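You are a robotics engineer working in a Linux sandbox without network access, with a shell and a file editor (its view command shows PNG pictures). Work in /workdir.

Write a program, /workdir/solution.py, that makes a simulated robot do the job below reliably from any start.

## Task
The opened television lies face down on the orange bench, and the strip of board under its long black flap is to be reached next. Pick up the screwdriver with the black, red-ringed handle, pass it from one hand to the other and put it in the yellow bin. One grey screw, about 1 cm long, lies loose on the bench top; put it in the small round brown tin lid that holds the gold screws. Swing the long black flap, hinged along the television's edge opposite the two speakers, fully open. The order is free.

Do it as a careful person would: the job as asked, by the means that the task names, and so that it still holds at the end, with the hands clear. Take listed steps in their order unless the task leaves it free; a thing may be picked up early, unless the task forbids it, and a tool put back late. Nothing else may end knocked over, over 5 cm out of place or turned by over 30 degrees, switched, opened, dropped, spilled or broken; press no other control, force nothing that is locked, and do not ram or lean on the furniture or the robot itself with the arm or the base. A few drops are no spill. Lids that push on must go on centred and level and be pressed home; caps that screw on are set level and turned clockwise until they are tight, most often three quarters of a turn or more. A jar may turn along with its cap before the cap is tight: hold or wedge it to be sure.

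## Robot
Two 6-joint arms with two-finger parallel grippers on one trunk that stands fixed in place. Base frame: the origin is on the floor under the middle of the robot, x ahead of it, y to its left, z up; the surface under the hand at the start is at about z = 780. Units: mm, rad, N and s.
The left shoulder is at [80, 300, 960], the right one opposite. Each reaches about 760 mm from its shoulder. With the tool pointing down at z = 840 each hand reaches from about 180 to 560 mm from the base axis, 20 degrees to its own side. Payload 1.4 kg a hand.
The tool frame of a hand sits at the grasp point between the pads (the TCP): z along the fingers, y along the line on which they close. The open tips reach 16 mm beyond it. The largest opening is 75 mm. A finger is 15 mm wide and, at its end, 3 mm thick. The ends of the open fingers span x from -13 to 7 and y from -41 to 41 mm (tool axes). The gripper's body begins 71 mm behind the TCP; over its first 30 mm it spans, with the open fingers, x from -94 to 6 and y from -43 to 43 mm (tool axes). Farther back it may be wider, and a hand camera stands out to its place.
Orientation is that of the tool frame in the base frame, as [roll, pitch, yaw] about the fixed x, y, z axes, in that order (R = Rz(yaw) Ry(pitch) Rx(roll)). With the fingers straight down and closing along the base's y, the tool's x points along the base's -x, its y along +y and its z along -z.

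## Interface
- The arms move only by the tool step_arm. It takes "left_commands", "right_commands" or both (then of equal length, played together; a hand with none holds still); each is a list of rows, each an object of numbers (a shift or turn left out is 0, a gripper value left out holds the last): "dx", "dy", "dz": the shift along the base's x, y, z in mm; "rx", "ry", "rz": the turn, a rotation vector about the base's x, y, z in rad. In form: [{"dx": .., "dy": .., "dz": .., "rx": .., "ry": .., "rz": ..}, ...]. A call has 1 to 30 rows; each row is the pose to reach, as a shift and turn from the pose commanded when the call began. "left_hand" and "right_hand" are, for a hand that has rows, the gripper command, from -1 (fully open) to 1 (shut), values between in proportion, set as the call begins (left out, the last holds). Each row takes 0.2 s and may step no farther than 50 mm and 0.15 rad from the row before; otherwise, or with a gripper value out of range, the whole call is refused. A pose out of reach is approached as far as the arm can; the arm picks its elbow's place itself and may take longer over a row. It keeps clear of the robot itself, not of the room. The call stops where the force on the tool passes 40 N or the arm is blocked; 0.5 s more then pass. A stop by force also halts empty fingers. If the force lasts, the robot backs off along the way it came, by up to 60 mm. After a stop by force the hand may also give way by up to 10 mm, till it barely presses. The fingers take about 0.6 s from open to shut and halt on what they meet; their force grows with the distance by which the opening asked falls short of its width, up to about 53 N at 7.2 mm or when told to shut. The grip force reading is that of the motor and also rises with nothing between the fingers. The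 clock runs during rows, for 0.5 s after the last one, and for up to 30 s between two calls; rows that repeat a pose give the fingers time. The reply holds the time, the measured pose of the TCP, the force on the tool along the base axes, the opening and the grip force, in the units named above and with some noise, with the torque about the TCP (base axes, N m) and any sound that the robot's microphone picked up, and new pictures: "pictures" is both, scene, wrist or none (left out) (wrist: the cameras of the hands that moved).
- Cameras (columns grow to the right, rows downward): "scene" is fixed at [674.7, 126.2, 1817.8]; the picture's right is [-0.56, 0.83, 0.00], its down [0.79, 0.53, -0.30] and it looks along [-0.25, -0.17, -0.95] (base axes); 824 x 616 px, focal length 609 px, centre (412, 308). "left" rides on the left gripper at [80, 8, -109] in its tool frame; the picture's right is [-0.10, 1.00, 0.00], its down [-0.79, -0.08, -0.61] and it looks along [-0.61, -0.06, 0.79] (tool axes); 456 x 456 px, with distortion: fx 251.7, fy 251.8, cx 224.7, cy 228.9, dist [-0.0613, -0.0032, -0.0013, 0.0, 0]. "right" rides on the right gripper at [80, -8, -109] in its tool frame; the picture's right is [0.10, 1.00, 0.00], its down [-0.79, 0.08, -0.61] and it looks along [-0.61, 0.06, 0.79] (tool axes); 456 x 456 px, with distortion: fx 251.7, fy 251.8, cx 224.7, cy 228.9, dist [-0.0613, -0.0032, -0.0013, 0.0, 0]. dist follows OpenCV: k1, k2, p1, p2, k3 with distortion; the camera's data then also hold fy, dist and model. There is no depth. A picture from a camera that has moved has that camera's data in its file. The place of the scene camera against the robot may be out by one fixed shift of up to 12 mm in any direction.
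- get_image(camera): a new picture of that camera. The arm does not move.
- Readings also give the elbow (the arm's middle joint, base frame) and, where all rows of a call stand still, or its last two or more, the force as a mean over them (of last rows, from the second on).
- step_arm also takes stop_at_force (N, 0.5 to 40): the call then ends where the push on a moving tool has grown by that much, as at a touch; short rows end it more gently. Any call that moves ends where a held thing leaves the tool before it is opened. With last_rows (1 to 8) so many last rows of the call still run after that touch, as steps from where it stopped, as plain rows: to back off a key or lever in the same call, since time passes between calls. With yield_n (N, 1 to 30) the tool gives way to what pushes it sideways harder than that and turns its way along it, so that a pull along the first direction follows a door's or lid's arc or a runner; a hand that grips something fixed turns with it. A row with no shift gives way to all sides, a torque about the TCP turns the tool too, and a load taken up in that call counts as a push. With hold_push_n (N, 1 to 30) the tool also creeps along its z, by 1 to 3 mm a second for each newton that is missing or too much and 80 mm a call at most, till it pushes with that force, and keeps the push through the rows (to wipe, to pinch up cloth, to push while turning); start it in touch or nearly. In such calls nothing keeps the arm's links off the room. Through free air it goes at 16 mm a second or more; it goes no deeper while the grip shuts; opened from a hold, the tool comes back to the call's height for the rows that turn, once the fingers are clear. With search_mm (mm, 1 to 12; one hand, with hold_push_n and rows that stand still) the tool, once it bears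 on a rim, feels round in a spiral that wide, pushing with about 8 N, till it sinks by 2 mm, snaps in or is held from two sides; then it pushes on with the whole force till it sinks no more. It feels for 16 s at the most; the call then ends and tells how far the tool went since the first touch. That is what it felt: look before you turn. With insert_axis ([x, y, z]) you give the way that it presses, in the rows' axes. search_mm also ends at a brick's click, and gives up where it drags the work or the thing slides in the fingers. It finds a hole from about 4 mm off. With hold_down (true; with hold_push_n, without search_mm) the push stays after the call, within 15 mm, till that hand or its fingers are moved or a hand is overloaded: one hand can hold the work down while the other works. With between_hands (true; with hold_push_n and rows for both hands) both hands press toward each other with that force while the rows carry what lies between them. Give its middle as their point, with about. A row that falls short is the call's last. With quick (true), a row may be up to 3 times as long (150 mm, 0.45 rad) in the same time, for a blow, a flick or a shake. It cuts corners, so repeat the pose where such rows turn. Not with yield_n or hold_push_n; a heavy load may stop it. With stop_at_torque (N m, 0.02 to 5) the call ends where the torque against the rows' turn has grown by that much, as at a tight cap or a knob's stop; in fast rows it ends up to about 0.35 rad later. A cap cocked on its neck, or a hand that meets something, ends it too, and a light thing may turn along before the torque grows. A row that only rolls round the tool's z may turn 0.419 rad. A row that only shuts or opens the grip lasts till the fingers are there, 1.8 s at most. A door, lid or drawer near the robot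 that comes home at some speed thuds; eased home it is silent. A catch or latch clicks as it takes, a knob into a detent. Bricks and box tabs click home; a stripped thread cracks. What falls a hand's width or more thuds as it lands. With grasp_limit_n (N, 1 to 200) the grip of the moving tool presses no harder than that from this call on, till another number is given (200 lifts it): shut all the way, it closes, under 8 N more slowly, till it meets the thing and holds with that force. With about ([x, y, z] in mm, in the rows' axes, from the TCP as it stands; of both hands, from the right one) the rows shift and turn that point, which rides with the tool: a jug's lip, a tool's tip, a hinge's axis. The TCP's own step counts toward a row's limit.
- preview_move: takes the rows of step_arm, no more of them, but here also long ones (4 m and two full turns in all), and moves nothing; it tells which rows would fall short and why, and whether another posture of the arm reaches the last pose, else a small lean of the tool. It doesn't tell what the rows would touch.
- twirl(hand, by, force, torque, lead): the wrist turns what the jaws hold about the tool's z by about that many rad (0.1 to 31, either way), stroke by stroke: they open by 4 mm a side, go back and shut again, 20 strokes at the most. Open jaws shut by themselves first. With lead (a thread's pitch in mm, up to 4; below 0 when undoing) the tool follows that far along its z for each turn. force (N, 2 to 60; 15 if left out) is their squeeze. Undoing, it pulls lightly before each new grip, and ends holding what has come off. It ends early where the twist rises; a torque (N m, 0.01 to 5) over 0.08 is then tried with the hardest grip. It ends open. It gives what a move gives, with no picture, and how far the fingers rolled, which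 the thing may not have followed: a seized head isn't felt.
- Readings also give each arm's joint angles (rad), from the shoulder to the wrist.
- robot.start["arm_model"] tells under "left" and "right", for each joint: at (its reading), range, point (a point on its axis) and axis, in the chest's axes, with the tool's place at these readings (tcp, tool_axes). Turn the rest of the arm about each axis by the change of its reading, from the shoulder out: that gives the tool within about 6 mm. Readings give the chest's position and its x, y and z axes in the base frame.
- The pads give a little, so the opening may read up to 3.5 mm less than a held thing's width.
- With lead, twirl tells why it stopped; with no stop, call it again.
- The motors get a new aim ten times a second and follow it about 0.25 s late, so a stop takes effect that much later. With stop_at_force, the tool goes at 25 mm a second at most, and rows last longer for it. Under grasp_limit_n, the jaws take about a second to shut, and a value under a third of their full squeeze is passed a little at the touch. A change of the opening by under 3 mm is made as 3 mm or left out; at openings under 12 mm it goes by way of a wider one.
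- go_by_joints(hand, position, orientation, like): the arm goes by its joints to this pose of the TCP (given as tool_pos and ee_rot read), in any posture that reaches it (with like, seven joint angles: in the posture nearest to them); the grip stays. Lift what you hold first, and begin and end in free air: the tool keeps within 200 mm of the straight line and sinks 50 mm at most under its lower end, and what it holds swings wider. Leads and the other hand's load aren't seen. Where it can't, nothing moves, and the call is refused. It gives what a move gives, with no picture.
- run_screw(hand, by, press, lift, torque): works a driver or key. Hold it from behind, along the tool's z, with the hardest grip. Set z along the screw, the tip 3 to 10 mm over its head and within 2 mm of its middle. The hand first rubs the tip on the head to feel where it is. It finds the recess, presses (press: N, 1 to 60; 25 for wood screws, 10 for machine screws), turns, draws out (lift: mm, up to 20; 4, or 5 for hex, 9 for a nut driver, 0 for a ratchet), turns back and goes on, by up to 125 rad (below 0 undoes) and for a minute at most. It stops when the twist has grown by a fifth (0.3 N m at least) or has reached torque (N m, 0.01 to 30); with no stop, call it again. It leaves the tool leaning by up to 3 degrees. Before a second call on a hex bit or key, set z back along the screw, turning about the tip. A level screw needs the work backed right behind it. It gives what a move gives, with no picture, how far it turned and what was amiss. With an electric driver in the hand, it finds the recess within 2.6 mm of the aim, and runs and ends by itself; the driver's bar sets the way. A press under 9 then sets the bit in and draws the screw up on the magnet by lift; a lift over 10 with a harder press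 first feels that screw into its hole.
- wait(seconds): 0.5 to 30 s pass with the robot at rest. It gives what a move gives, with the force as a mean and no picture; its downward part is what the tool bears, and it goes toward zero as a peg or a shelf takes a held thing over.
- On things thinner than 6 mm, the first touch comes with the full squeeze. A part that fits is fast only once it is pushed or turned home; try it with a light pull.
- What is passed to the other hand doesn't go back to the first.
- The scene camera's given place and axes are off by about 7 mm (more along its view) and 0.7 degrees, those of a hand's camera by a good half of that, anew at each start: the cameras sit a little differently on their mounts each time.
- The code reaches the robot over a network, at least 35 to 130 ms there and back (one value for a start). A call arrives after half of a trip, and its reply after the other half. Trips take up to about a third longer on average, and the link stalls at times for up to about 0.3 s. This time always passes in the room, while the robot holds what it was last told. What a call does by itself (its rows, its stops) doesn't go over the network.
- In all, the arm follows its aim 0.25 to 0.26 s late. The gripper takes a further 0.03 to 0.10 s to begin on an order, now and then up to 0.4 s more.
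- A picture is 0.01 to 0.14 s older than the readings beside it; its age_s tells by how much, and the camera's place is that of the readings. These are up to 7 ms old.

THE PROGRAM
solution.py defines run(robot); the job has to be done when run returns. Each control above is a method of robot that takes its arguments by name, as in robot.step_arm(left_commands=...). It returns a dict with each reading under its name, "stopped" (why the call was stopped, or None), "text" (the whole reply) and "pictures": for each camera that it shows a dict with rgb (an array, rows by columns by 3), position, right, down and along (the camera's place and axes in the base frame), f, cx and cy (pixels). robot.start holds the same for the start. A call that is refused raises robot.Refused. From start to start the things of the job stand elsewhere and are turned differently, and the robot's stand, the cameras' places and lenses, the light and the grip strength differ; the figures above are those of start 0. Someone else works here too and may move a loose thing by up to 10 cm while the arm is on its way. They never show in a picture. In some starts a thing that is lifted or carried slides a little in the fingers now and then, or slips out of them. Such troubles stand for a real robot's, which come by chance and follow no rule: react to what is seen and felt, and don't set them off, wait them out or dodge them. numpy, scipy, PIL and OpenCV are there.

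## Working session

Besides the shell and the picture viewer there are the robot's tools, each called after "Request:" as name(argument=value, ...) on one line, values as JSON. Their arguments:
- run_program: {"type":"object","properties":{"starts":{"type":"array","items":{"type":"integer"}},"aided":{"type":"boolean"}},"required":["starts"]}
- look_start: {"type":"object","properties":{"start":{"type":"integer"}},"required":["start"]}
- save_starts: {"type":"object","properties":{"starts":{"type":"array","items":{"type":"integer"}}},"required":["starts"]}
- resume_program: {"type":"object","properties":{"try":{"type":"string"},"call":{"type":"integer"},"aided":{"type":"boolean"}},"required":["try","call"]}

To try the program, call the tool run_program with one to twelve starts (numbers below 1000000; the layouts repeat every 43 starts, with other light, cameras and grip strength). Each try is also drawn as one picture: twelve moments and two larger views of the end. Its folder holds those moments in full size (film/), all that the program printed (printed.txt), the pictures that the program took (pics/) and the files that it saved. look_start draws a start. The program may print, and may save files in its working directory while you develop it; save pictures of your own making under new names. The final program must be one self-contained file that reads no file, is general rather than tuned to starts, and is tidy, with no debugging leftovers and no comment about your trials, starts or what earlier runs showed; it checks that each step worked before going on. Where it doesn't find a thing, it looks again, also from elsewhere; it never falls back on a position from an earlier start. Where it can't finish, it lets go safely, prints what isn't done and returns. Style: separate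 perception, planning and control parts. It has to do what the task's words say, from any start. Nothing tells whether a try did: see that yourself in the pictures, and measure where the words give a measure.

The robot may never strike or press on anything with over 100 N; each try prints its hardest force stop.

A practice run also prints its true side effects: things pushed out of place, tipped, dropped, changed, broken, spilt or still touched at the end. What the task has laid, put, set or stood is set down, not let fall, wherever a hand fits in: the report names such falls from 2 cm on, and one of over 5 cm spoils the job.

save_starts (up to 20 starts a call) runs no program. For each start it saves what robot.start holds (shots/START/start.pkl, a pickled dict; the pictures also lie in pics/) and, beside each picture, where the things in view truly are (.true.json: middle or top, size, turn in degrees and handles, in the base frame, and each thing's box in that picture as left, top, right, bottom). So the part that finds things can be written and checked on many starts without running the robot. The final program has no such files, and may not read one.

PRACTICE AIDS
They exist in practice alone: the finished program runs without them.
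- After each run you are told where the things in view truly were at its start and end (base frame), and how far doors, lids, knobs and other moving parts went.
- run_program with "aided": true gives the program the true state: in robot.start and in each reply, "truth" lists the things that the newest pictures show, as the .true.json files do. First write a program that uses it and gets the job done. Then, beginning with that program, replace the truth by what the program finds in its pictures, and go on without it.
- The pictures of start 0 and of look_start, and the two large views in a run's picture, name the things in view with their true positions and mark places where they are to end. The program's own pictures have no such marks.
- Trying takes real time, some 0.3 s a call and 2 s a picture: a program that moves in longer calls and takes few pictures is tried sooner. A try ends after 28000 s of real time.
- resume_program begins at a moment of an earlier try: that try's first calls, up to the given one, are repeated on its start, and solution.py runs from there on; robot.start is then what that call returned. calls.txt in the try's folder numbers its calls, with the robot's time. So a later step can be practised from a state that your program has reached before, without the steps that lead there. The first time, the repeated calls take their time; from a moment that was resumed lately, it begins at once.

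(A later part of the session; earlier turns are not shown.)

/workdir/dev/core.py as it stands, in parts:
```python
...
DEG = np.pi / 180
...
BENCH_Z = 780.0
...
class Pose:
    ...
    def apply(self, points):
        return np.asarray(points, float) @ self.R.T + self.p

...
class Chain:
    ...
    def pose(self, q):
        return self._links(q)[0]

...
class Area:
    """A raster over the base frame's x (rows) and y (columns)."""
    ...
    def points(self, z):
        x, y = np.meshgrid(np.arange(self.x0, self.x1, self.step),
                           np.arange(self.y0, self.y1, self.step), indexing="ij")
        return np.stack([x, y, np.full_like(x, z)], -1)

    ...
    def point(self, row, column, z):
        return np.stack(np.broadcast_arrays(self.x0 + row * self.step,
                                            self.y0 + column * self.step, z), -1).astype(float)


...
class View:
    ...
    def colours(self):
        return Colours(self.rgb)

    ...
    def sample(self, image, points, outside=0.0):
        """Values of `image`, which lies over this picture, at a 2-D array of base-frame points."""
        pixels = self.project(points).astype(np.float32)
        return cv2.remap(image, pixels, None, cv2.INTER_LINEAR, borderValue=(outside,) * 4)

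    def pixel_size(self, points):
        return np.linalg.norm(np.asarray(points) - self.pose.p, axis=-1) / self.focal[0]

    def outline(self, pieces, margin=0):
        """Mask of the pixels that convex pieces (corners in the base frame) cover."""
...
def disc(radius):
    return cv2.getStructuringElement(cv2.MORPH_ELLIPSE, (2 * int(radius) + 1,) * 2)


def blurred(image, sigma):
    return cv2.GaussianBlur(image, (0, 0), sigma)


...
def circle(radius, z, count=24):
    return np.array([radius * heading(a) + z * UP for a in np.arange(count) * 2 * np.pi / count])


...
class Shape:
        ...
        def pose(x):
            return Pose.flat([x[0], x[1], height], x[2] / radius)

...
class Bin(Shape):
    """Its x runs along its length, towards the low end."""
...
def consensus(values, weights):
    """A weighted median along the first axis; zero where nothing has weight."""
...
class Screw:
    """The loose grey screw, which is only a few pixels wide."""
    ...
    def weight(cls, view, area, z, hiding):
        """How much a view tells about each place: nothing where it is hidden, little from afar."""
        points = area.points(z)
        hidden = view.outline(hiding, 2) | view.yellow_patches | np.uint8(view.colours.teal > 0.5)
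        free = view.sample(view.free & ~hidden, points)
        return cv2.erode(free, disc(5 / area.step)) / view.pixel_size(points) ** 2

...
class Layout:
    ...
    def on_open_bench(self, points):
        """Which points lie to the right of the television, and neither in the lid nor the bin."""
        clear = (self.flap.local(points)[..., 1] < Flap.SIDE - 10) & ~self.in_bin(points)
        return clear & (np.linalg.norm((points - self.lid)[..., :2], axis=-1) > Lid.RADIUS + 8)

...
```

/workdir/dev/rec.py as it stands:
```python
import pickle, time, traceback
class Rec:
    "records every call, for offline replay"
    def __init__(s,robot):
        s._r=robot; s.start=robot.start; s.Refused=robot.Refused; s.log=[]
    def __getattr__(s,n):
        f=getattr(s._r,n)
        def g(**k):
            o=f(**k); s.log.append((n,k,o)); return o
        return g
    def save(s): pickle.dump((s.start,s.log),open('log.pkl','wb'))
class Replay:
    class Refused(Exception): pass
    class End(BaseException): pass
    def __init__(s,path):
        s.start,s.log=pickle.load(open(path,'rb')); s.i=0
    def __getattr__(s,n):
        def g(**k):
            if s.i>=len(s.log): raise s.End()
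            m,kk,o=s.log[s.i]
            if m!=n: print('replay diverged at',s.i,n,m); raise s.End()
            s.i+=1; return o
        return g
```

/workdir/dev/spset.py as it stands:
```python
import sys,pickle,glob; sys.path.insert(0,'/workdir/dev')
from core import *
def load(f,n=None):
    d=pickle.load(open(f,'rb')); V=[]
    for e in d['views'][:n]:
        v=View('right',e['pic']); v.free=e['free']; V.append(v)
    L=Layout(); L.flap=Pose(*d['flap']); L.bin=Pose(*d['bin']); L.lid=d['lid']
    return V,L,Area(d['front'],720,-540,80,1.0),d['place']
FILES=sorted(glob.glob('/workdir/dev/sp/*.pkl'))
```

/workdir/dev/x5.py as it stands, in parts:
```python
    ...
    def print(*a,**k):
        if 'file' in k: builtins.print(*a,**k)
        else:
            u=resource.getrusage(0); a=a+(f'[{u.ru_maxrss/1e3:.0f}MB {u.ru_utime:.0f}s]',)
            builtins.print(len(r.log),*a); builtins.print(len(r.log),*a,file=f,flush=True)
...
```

View /workdir/v/m.png

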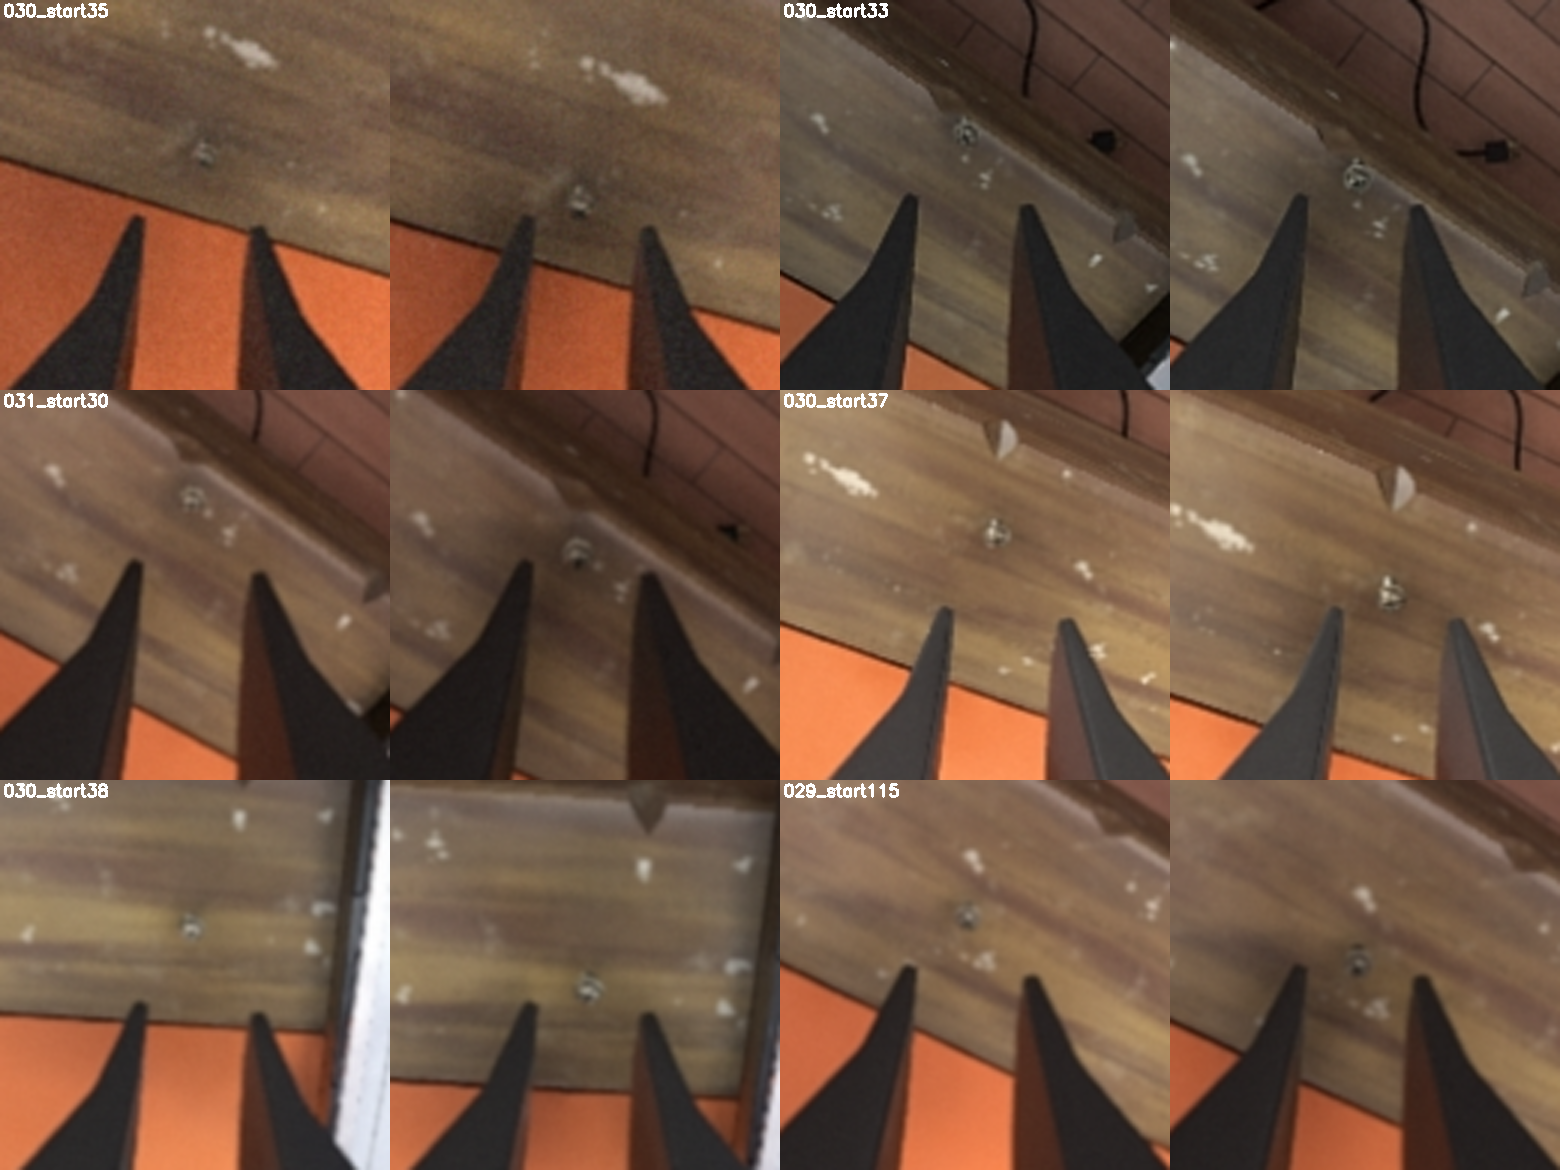

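```bash
cd /workdir && cat > dev/d44.py <<'E'
import sys; sys.path.insert(0,'/workdir/dev')
from spset import *
rows=[]
for f,p in [('031_start30',(367,-111,784)),('031_start33',(365,-110,784)),('031_start35',(402,-212,784))]:
    V,L,A,_=load(f'/workdir/dev/sq/{f}.pkl'); V=V[:int(sys.argv[1])]
    a=Area(A.x0-15,A.x0+85,-300,-40,0.5); I=[];W=[]
    for v in V:
        P=a.points(BENCH_Z); g=v.sample(np.log(v.rgb.astype(np.float32)+12),P).mean(2)
        w=Screw.weight(v,a,BENCH_Z,[L.bin.apply(Bin.corners)]); w=w*(v.pixel_size(P)<1.3)
        I.append(blurred(g,1.5)-blurred(g,12)); W.append(w)
    I=np.array(I);W=np.array(W); T=consensus(I,W); R=(I-T)
    E=np.sqrt((np.array([blurred((r*r).astype(np.float32),3) for r in R])*W).sum(0)/(W.sum(0)+1e-9))
    t=np.clip(128+T*600,0,255); e=np.clip(E*4000,0,255); n=np.clip((W>0).sum(0)*20,0,255)
    im=np.dstack([np.hstack([t,e,n])]*3).astype(np.uint8)
    for k in range(2): cv2.circle(im,(int((p[1]-a.y0)/a.step)+k*t.shape[1],int((p[0]-a.x0)/a.step)),24,(0,0,255))
    rows.append(im)
cv2.imwrite('/workdir/v/m.png',np.vstack(rows))
E
python3 dev/d44.py 12
```

```text
(no output)
```

View /workdir/v/m.png

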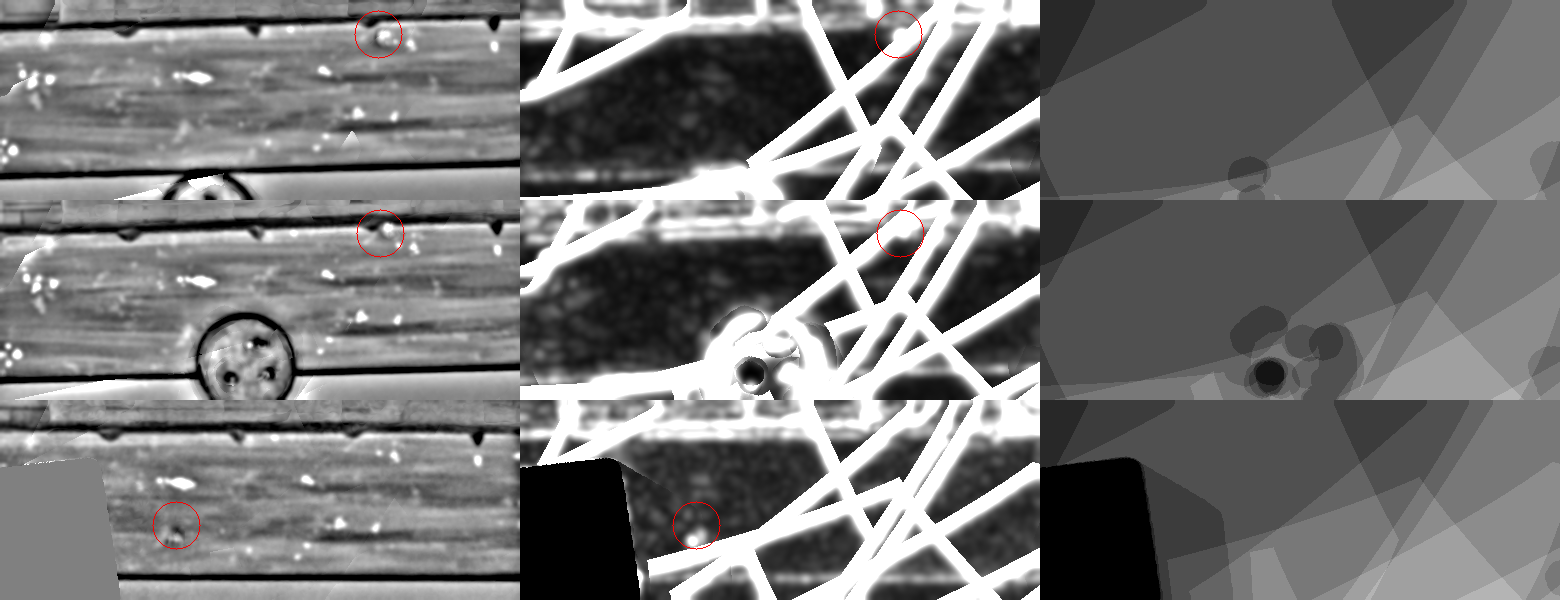

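```bash
cd /workdir && cat > dev/d45.py <<'E'
import sys; sys.path.insert(0,'/workdir/dev')
from spset import *
def detail(v,a,hiding,z=BENCH_Z):
    P=a.points(z); g=v.sample(np.log(v.rgb.astype(np.float32)+12),P)
    hidden=v.outline(hiding,2)|v.yellow_patches|np.uint8(v.colours.teal>0.5)
    free=cv2.erode(v.sample(v.free&~hidden,P),disc(2/a.step)).astype(np.float32)
    def mean(s): return blurred(g*free[...,None],s/a.step)/(blurred(free,s/a.step)[...,None]+1e-6)
    ps=v.pixel_size(P)
    return (mean(0.8)-mean(4)), (cv2.erode(free,disc(3/a.step))/ps**4*(ps<1.4)).astype(np.float32)
if __name__=='__main__':
  rows=[]
  for f,p in [('031_start30',(367,-111,784)),('031_start33',(365,-110,784)),('031_start35',(402,-212,784))]:
    V,L,A,_=load(f'/workdir/dev/sq/{f}.pkl'); V=V[4:int(sys.argv[1])]
    a=Area(A.x0-15,A.x0+335,-540,0,0.67)
    I,W=map(np.array,zip(*[detail(v,a,[L.bin.apply(Bin.corners)]) for v in V]))
    T=(I*W[...,None]).sum(0)/(W.sum(0)[...,None]+1e-9); R=((I-T)**2).mean(-1)
    E=np.sqrt(blurred(((R*W).sum(0)/(W.sum(0)+1e-9)).astype(np.float32),2/a.step))
    t=np.clip(128+T*600,0,255)[...,::-1]; e=np.dstack([np.clip(E*4000,0,255)]*3)
    im=np.hstack([t,e]).astype(np.uint8).copy()
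    for k in range(2): cv2.circle(im,(int((p[1]-a.y0)/a.step)+k*t.shape[1],int((p[0]-a.x0)/a.step)),24,(0,0,255))
    rows.append(im)
  cv2.imwrite('/workdir/v/m.png',np.vstack(rows))
E
python3 dev/d45.py 12
```

```text
(no output)
```

View /workdir/v/m.png

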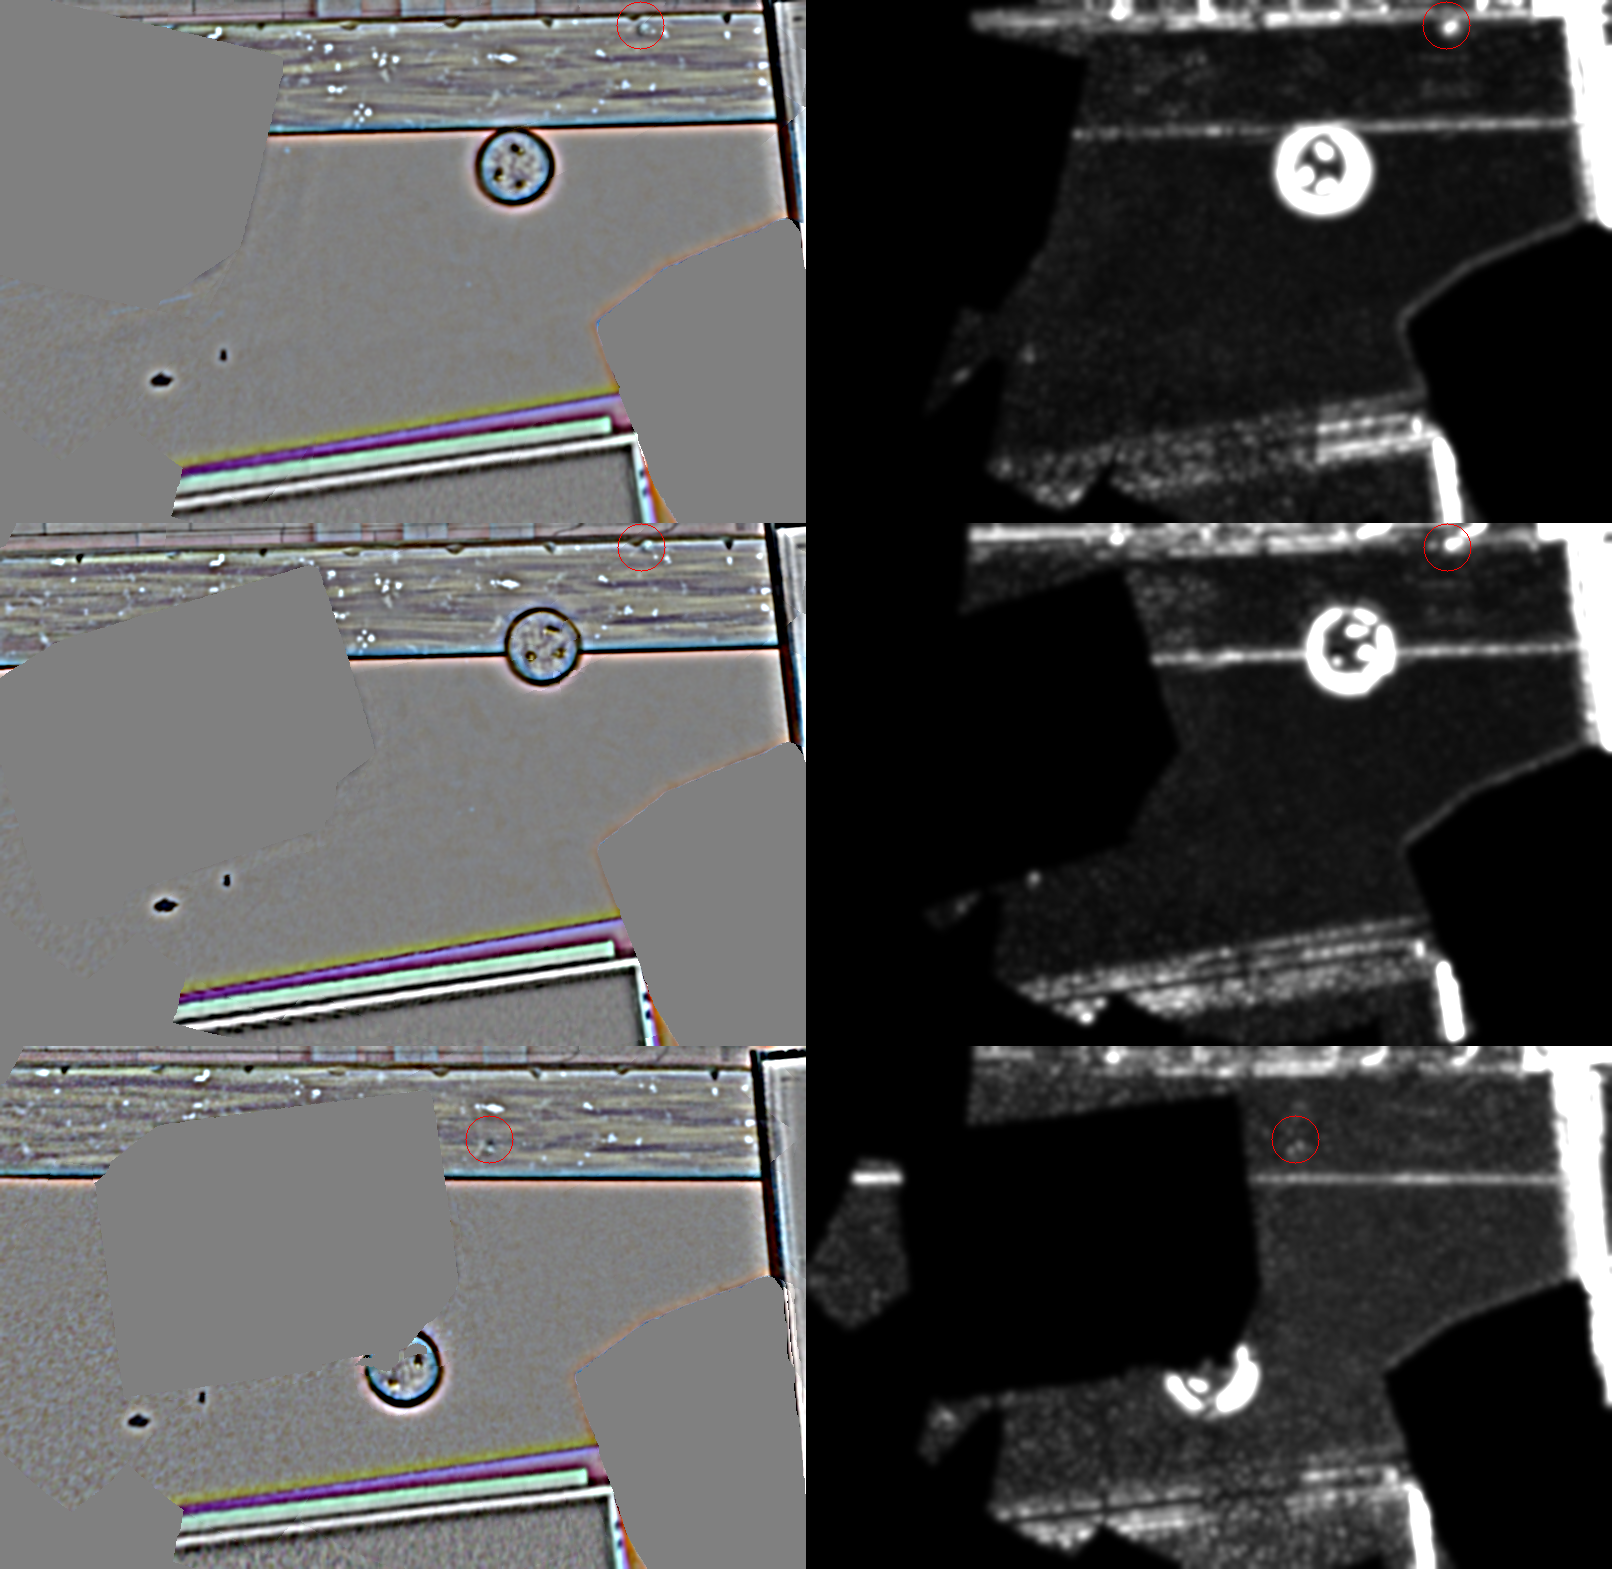

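```bash
cd /workdir && R=$(ls -d runs/02[458]_start* | xargs -n1 basename); echo $R | wc -w; (python3 dev/d34.py $(echo $R | tr ' ' '\n' | awk 'NR%2') > /tmp/a.txt 2>&1 & python3 dev/d34.py $(echo $R | tr ' ' '\n' | awk 'NR%2==0') > /tmp/b.txt 2>&1; wait); cat /tmp/a.txt /tmp/b.txt | tr '\n' ';'; grep -c "beside\|not where" runs/02[458]_start*/notes.txt | grep -v ":0"
```

```text
26
024_start53 10 [371. -68. 785.];024_start60 10 [ 364. -104.  787.];025_start100 10 [393. -85. 786.];025_start102 8 [ 546. -110.  785.];025_start106 8 [ 555. -140.  785.];025_start88 8 [ 467. -109.  785.];025_start90 8 [444. -95. 785.];025_start93 10 [ 421. -208.  788.];028_start103 10 [ 363. -104.  788.];028_start108 10 [ 403. -152.  786.];028_start87 10 [ 436. -228.  787.];028_start94 10 [ 407. -169.  787.];028_start96 14 [372. -70. 787.];024_start54 10 [412. -64. 788.];024_start65 10 [ 401. -151.  787.];025_start101 8 [ 432. -314.  786.];025_start104 10 [ 424. -132.  787.];025_start72 10 [ 394. -131.  786.];025_start89 8 [ 425. -268.  786.];025_start91 8 [ 396. -131.  786.];025_start99 8 [ 511. -128.  785.];028_start105 8 [460. -38. 785.];028_start86 8 [442. -66. 785.];028_start92 8 [ 446. -212.  785.];028_start95 8 [ 492. -156.  786.];028_start97 10 [413. -65. 788.];runs/028_start92/notes.txt:1
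```

```bash
cd /workdir && cat > dev/rel.py <<'E'
import sys; sys.path.insert(0,'/workdir/dev')
from spset import *
SQ={'031_start30':(368,-111.5,785),'031_start33':(365,-110,785),'031_start35':(404,-212,785)}
def cases(wood=False):
    for f in FILES:
        V,L,A,t=load(f)
        if not wood or t[0]<A.x0+80: yield f.split('/')[-1][1:-4].replace('_start',':'),V[:8],L,A,t
    for f,t in SQ.items():
        V,L,A,_=load(f'/workdir/dev/sq/{f}.pkl'); C=[e['call'] for e in pickle.load(open(f'/workdir/dev/sq/{f}.pkl','rb'))['views']]
        second={'031_start30':55,'031_start33':51,'031_start35':47}[f]; k=min(i for i,c in enumerate(C) if c>second)
        yield f[-2:]+'a',V[4:12],L,A,np.array(t,float)
        yield f[-2:]+'b',V[k:k+8],L,A,np.array(t,float)
P=dict(fine=0.8,coarse=4,chroma=0.4,k=0.12,pool=1.5,h=5,power=4,size=2.5)
def detail(v,a,hiding):
    pts=a.points(BENCH_Z); g=v.sample(v.rgb.astype(np.float32),pts)
    g=np.dstack([g.mean(2),(g[...,2]-g[...,0])*P['chroma']])
    hidden=v.outline(hiding,2)|v.yellow_patches|np.uint8(v.colours.teal>0.5)
    free=cv2.erode(v.sample(v.free&~hidden,pts),disc(2/a.step)).astype(np.float32)
    def mean(s): return blurred(g*free[...,None],s/a.step)/(blurred(free,s/a.step)[...,None]+1e-6)
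    ps=v.pixel_size(pts); lo=mean(P['coarse'])
    return (mean(P['fine'])-lo)/(lo[...,:1]+12), (cv2.erode(free,disc(2/a.step))/ps**P['power']*(ps<1.8)).astype(np.float32)
def relief(V,a,hiding):
    D,W=map(np.array,zip(*[detail(v,a,hiding) for v in V]))
    tot=W.sum(0)+1e-9; T=(D*W[...,None]).sum(0)/tot[...,None]
    g=np.gradient(T,a.step,axis=(0,1)); edge=blurred((g[0]**2+g[1]**2).sum(2),P['pool']/a.step)
    E=[];U=[]
    for v,d,w in zip(V,D,W):
        rest=1-w/tot; u=w*rest
        e=blurred(((d-T)**2).sum(2)/(rest+0.05),P['pool']/a.step)
        ok=(w>0.3)&(rest>0.2); noise=np.median(e[ok]) if ok.any() else 1
        e=np.log(1+e/(noise+P['k']**2*edge))
        s=(v.pose.p[2]-BENCH_Z)/(v.pose.p[2]-BENCH_Z-P['h']); c=(v.pose.p[1::-1]-[a.y0,a.x0])/a.step
        M=np.c_[np.eye(2)*s,c*(1-s)]
        e,u=(cv2.warpAffine(np.float32(x),M,x.shape[::-1],flags=cv2.INTER_LINEAR|cv2.WARP_INVERSE_MAP) for x in (e,u))
        E.append(e);U.append(u)
    E,U=np.array(E),np.array(U)
    return np.float32(((E*U).sum(0)+0.7*0.1)/(U.sum(0)+0.1)),U.sum(0)
def blob(img,step,size):
    sl=np.gradient(blurred(img,size/step),step); (xx,xy),(_,yy)=(np.gradient(s,step) for s in sl)
    return size**2*(-(xx+yy)/2-np.hypot((xx-yy)/2,xy))
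def peaks(m,a,n=30):
    r,c=np.nonzero((m==cv2.dilate(m,disc(5/a.step)))&(m>0)); o=np.argsort(-m[r,c])[:n]
    return a.point(r[o],c[o],BENCH_Z+5),m[r[o],c[o]]
if __name__=='__main__':
    for w in sys.argv[1:]: k,x=w.split('='); P[k]=float(x)
    out=[];T=[]
    for name,V,L,A,t in cases(True):
        a=Area(A.x0-16,A.x0+110,-480,40,0.67)
        R,U=relief(V,a,[L.bin.apply(Bin.corners)]); pts=a.points(BENCH_Z)
        B=np.float32(blob(R,a.step,P['size'])*L.on_open_bench(pts)*(pts[...,0]>A.x0-4))
        pl,val=peaks(B,a); d=np.linalg.norm((pl-t)[:,:2],axis=1); k=np.flatnonzero(d<5)
        f=np.flatnonzero(d>9)[0]
        out.append(f"{name} {val[k[0]] if len(k) else 0:.2f}/{val[f]:.2f} r{k[0] if len(k) else -1} d{t[0]-A.x0:.0f} f{pl[f,0]-A.x0:.0f},{pl[f,1]:.0f}")
        im=np.dstack([np.clip((R-0.4)*130,0,255)]*3).astype(np.uint8); cv2.circle(im,(int((t[1]-a.y0)/a.step),int((t[0]-a.x0)/a.step)),20,(0,0,255)); cv2.putText(im,name,(3,180),0,.5,(0,255,255)); T.append(im)
    print('; '.join(out)); T=T[-16:]
    cv2.imwrite('/workdir/v/m.png',np.vstack([np.hstack(T[i:i+2]) for i in range(0,len(T),2)]))
E
time python3 dev/rel.py
```

```text
18:1 0.59/0.53 r0 d16 f-4,-426; 18:7 0.55/0.29 r0 d62 f-1,-312; 18:9 0.46/0.53 r2 d79 f-1,-125; 19:10 0.60/0.57 r0 d5 f-3,-430; 19:11 0.61/0.48 r0 d6 f84,-475; 19:24 0.48/0.35 r0 d14 f3,-131; 20:17 0.49/0.39 r0 d14 f76,-273; 20:23 0.51/0.49 r0 d47 f5,-131; 20:57 0.56/0.30 r0 d41 f77,-475; 21:58 0.60/0.48 r0 d78 f-4,-424; 21:61 0.68/0.38 r0 d73 f68,-360; 21:65 0.41/0.22 r0 d54 f64,-475; 21:71 0.73/0.52 r0 d49 f61,-474; 22:46 0.46/0.28 r0 d70 f-1,-237; 22:50 0.79/0.51 r0 d62 f-4,-427; 22:51 0.55/0.50 r0 d34 f-2,-420; 22:71 0.83/0.53 r0 d50 f60,-475; 23:51 0.47/0.51 r2 d36 f70,-396; 23:52 0.43/0.48 r1 d78 f-3,-421; 23:54 0.73/0.40 r0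 d3 f-2,-117; 24:53 0.59/0.49 r0 d0 f-3,-124; 24:54 0.65/0.32 r0 d2 f73,-162; 24:60 0.47/0.42 r0 d15 f4,-138; 24:65 0.38/0.30 r0 d58 f0,-294; 25:100 0.57/0.38 r0 d40 f68,-439; 25:104 0.67/0.43 r0 d70 f69,-365; 25:72 0.52/0.38 r0 d32 f-4,-331; 25:89 0.59/0.45 r0 d77 f-3,-334; 25:93 0.77/0.24 r0 d66 f0,-121; 28:103 0.59/0.32 r0 d13 f3,-136; 28:108 0.52/0.29 r0 d64 f-4,-154; 28:87 0.54/0.41 r0 d17 f4,-430; 28:94 0.58/0.35 r0 d36 f68,-314; 28:95 0.54/0.62 r1 d78 f83,-474; 28:96 0.54/0.35 r0 d-0 f-1,-273; 28:97 0.57/0.46 r0 d2 f74,-191; 30a 0.40/0.40 r1 d3 f-4,-331; 30b 0.47/0.42 r0 d3 f-4,-302; 33a 0.47/0.51 r1 d2 f-4,-331; 33b 0.37/0.40 r1 d2 f-3,-266; 35a 0.18/0.30 r7 d50 f74,-475; 35b 0.53/0.25 r0 d50 f-1,-157
real	0m35.542s
user	0m35.008s
sys	0m1.963s
```

View /workdir/v/m.png

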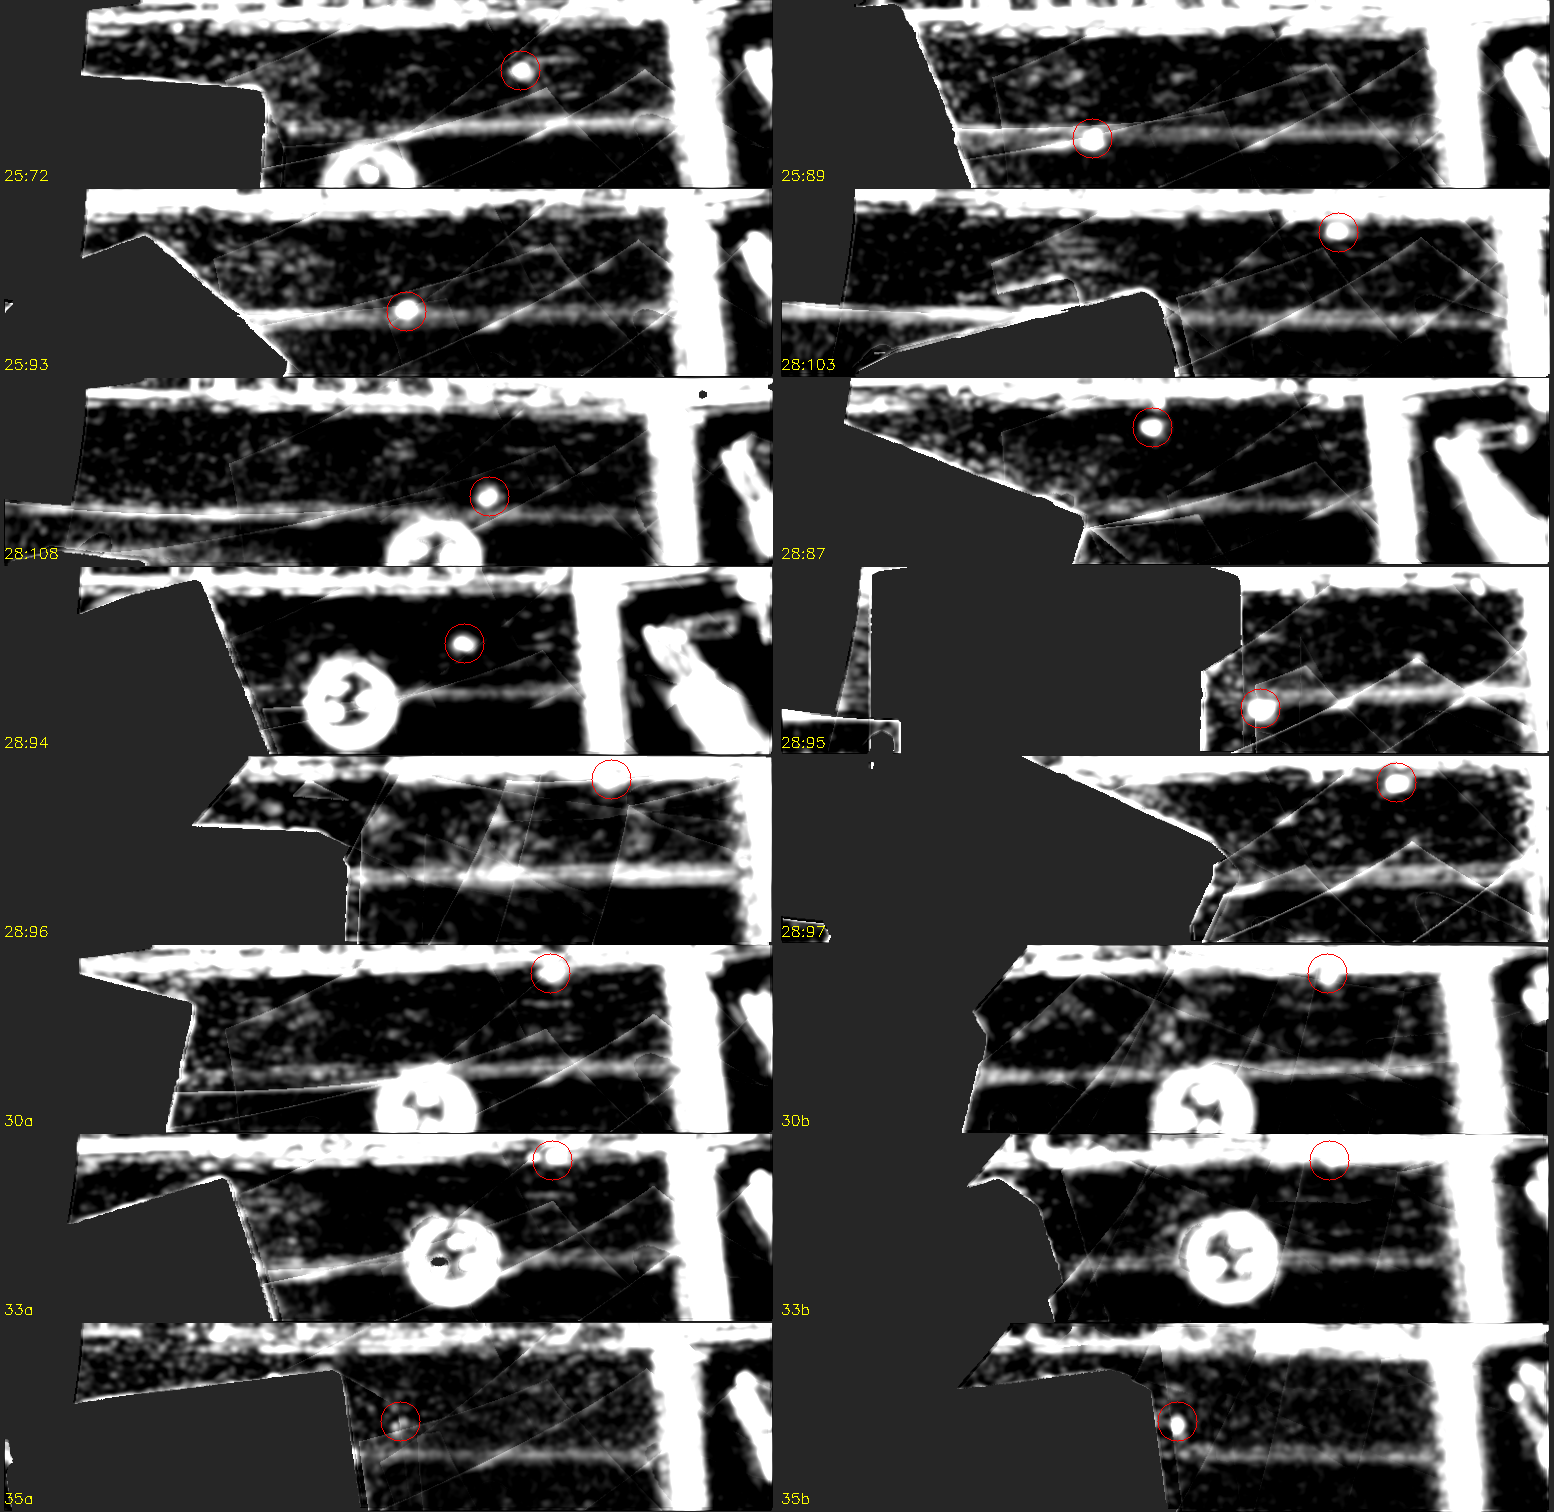

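```bash
cd /workdir && cat > dev/d46.py <<'E'
"profile across the bench's front, from the hand's views: where the mat begins and the wood ends"
from rel import *
def mat_edge(V,A):
    a=Area(A.x0+40,A.x0+105,-480,-40,0.5); pts=a.points(BENCH_Z)
    W=np.array([Screw.weight(v,a,BENCH_Z,[]) for v in V]); O=np.array([v.sample(v.colours.orange,pts) for v in V])
    O=(O*W).sum(0)/(W.sum(0)+1e-9); ok=(W.sum(0)>0).all(0)&(O[-10:].mean(0)>.8)&(O[:10].mean(0)<.2)
    x=a.x1-O.sum(0)[ok]*a.step; y=pts[0,ok,1]
    c=np.polyfit(y,x,1)
    for _ in range(4):
        k=abs(np.polyval(c,y)-x)<max(1,np.percentile(abs(np.polyval(c,y)-x),70)); c=np.polyfit(y[k],x[k],1)
    return c
if __name__=='__main__':
  T=[];E={}
  for name,V,L,A,t in cases():
    c=mat_edge(V,A); E[name]=c
    if t[0]>A.x0+25: continue
    print(name,'slope %.1f deg'%(c[0]/DEG),'front off %.1f'%(np.polyval(c,-300)-72-A.x0),'screw from mat %.1f'%(np.polyval(c,t[1])-t[0]))
    pts=Area(-90,10,-300,-30,0.5).points(BENCH_Z); pts[...,0]+=np.polyval(c,pts[...,1])
    v=V[1]; im=v.sample(v.rgb,pts)[...,::-1].copy(); im[36,::6]=(0,255,0); im[44,::6]=(255,0,0); T.append(im)
  pickle.dump(E,open('/workdir/dev/edges.pkl','wb')); T=T[-18:]
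  while len(T)%3: T.append(T[0]*0)
  cv2.imwrite('/workdir/v/m.png',np.vstack([np.hstack(T[i:i+3]) for i in range(0,len(T),3)]))
E
cd dev && python3 d46.py
```

```text
18:1 slope -0.8 deg front off 0.6 screw from mat 55.6
19:10 slope -0.7 deg front off 3.5 screw from mat 67.8
19:11 slope -1.4 deg front off 3.3 screw from mat 63.4
19:24 slope 0.4 deg front off 1.4 screw from mat 61.4
20:17 slope 0.8 deg front off -0.5 screw from mat 60.8
23:54 slope -1.2 deg front off 1.5 screw from mat 65.3
24:53 slope 1.4 deg front off -3.2 screw from mat 74.5
24:54 slope -1.3 deg front off -1.0 screw from mat 64.2
24:60 slope 0.8 deg front off 1.9 screw from mat 61.6
28:103 slope 1.0 deg front off -1.1 screw from mat 61.2
28:87 slope 1.6 deg front off -1.2 screw from mat 55.8
28:96 slope 1.0 deg front off 2.9 screw from mat 79.5
28:97 slope -1.2 deg front off -1.4 screw from mat 63.8
30a slope -1.4 deg front off 0.2 screw from mat 64.4
30b slope -1.5 deg front off 0.6 screw from mat 64.5
33a slope -1.5 deg front off 3.0 screw from mat 68.5
33b slope -1.5 deg front off 3.3 screw from mat 68.8
```

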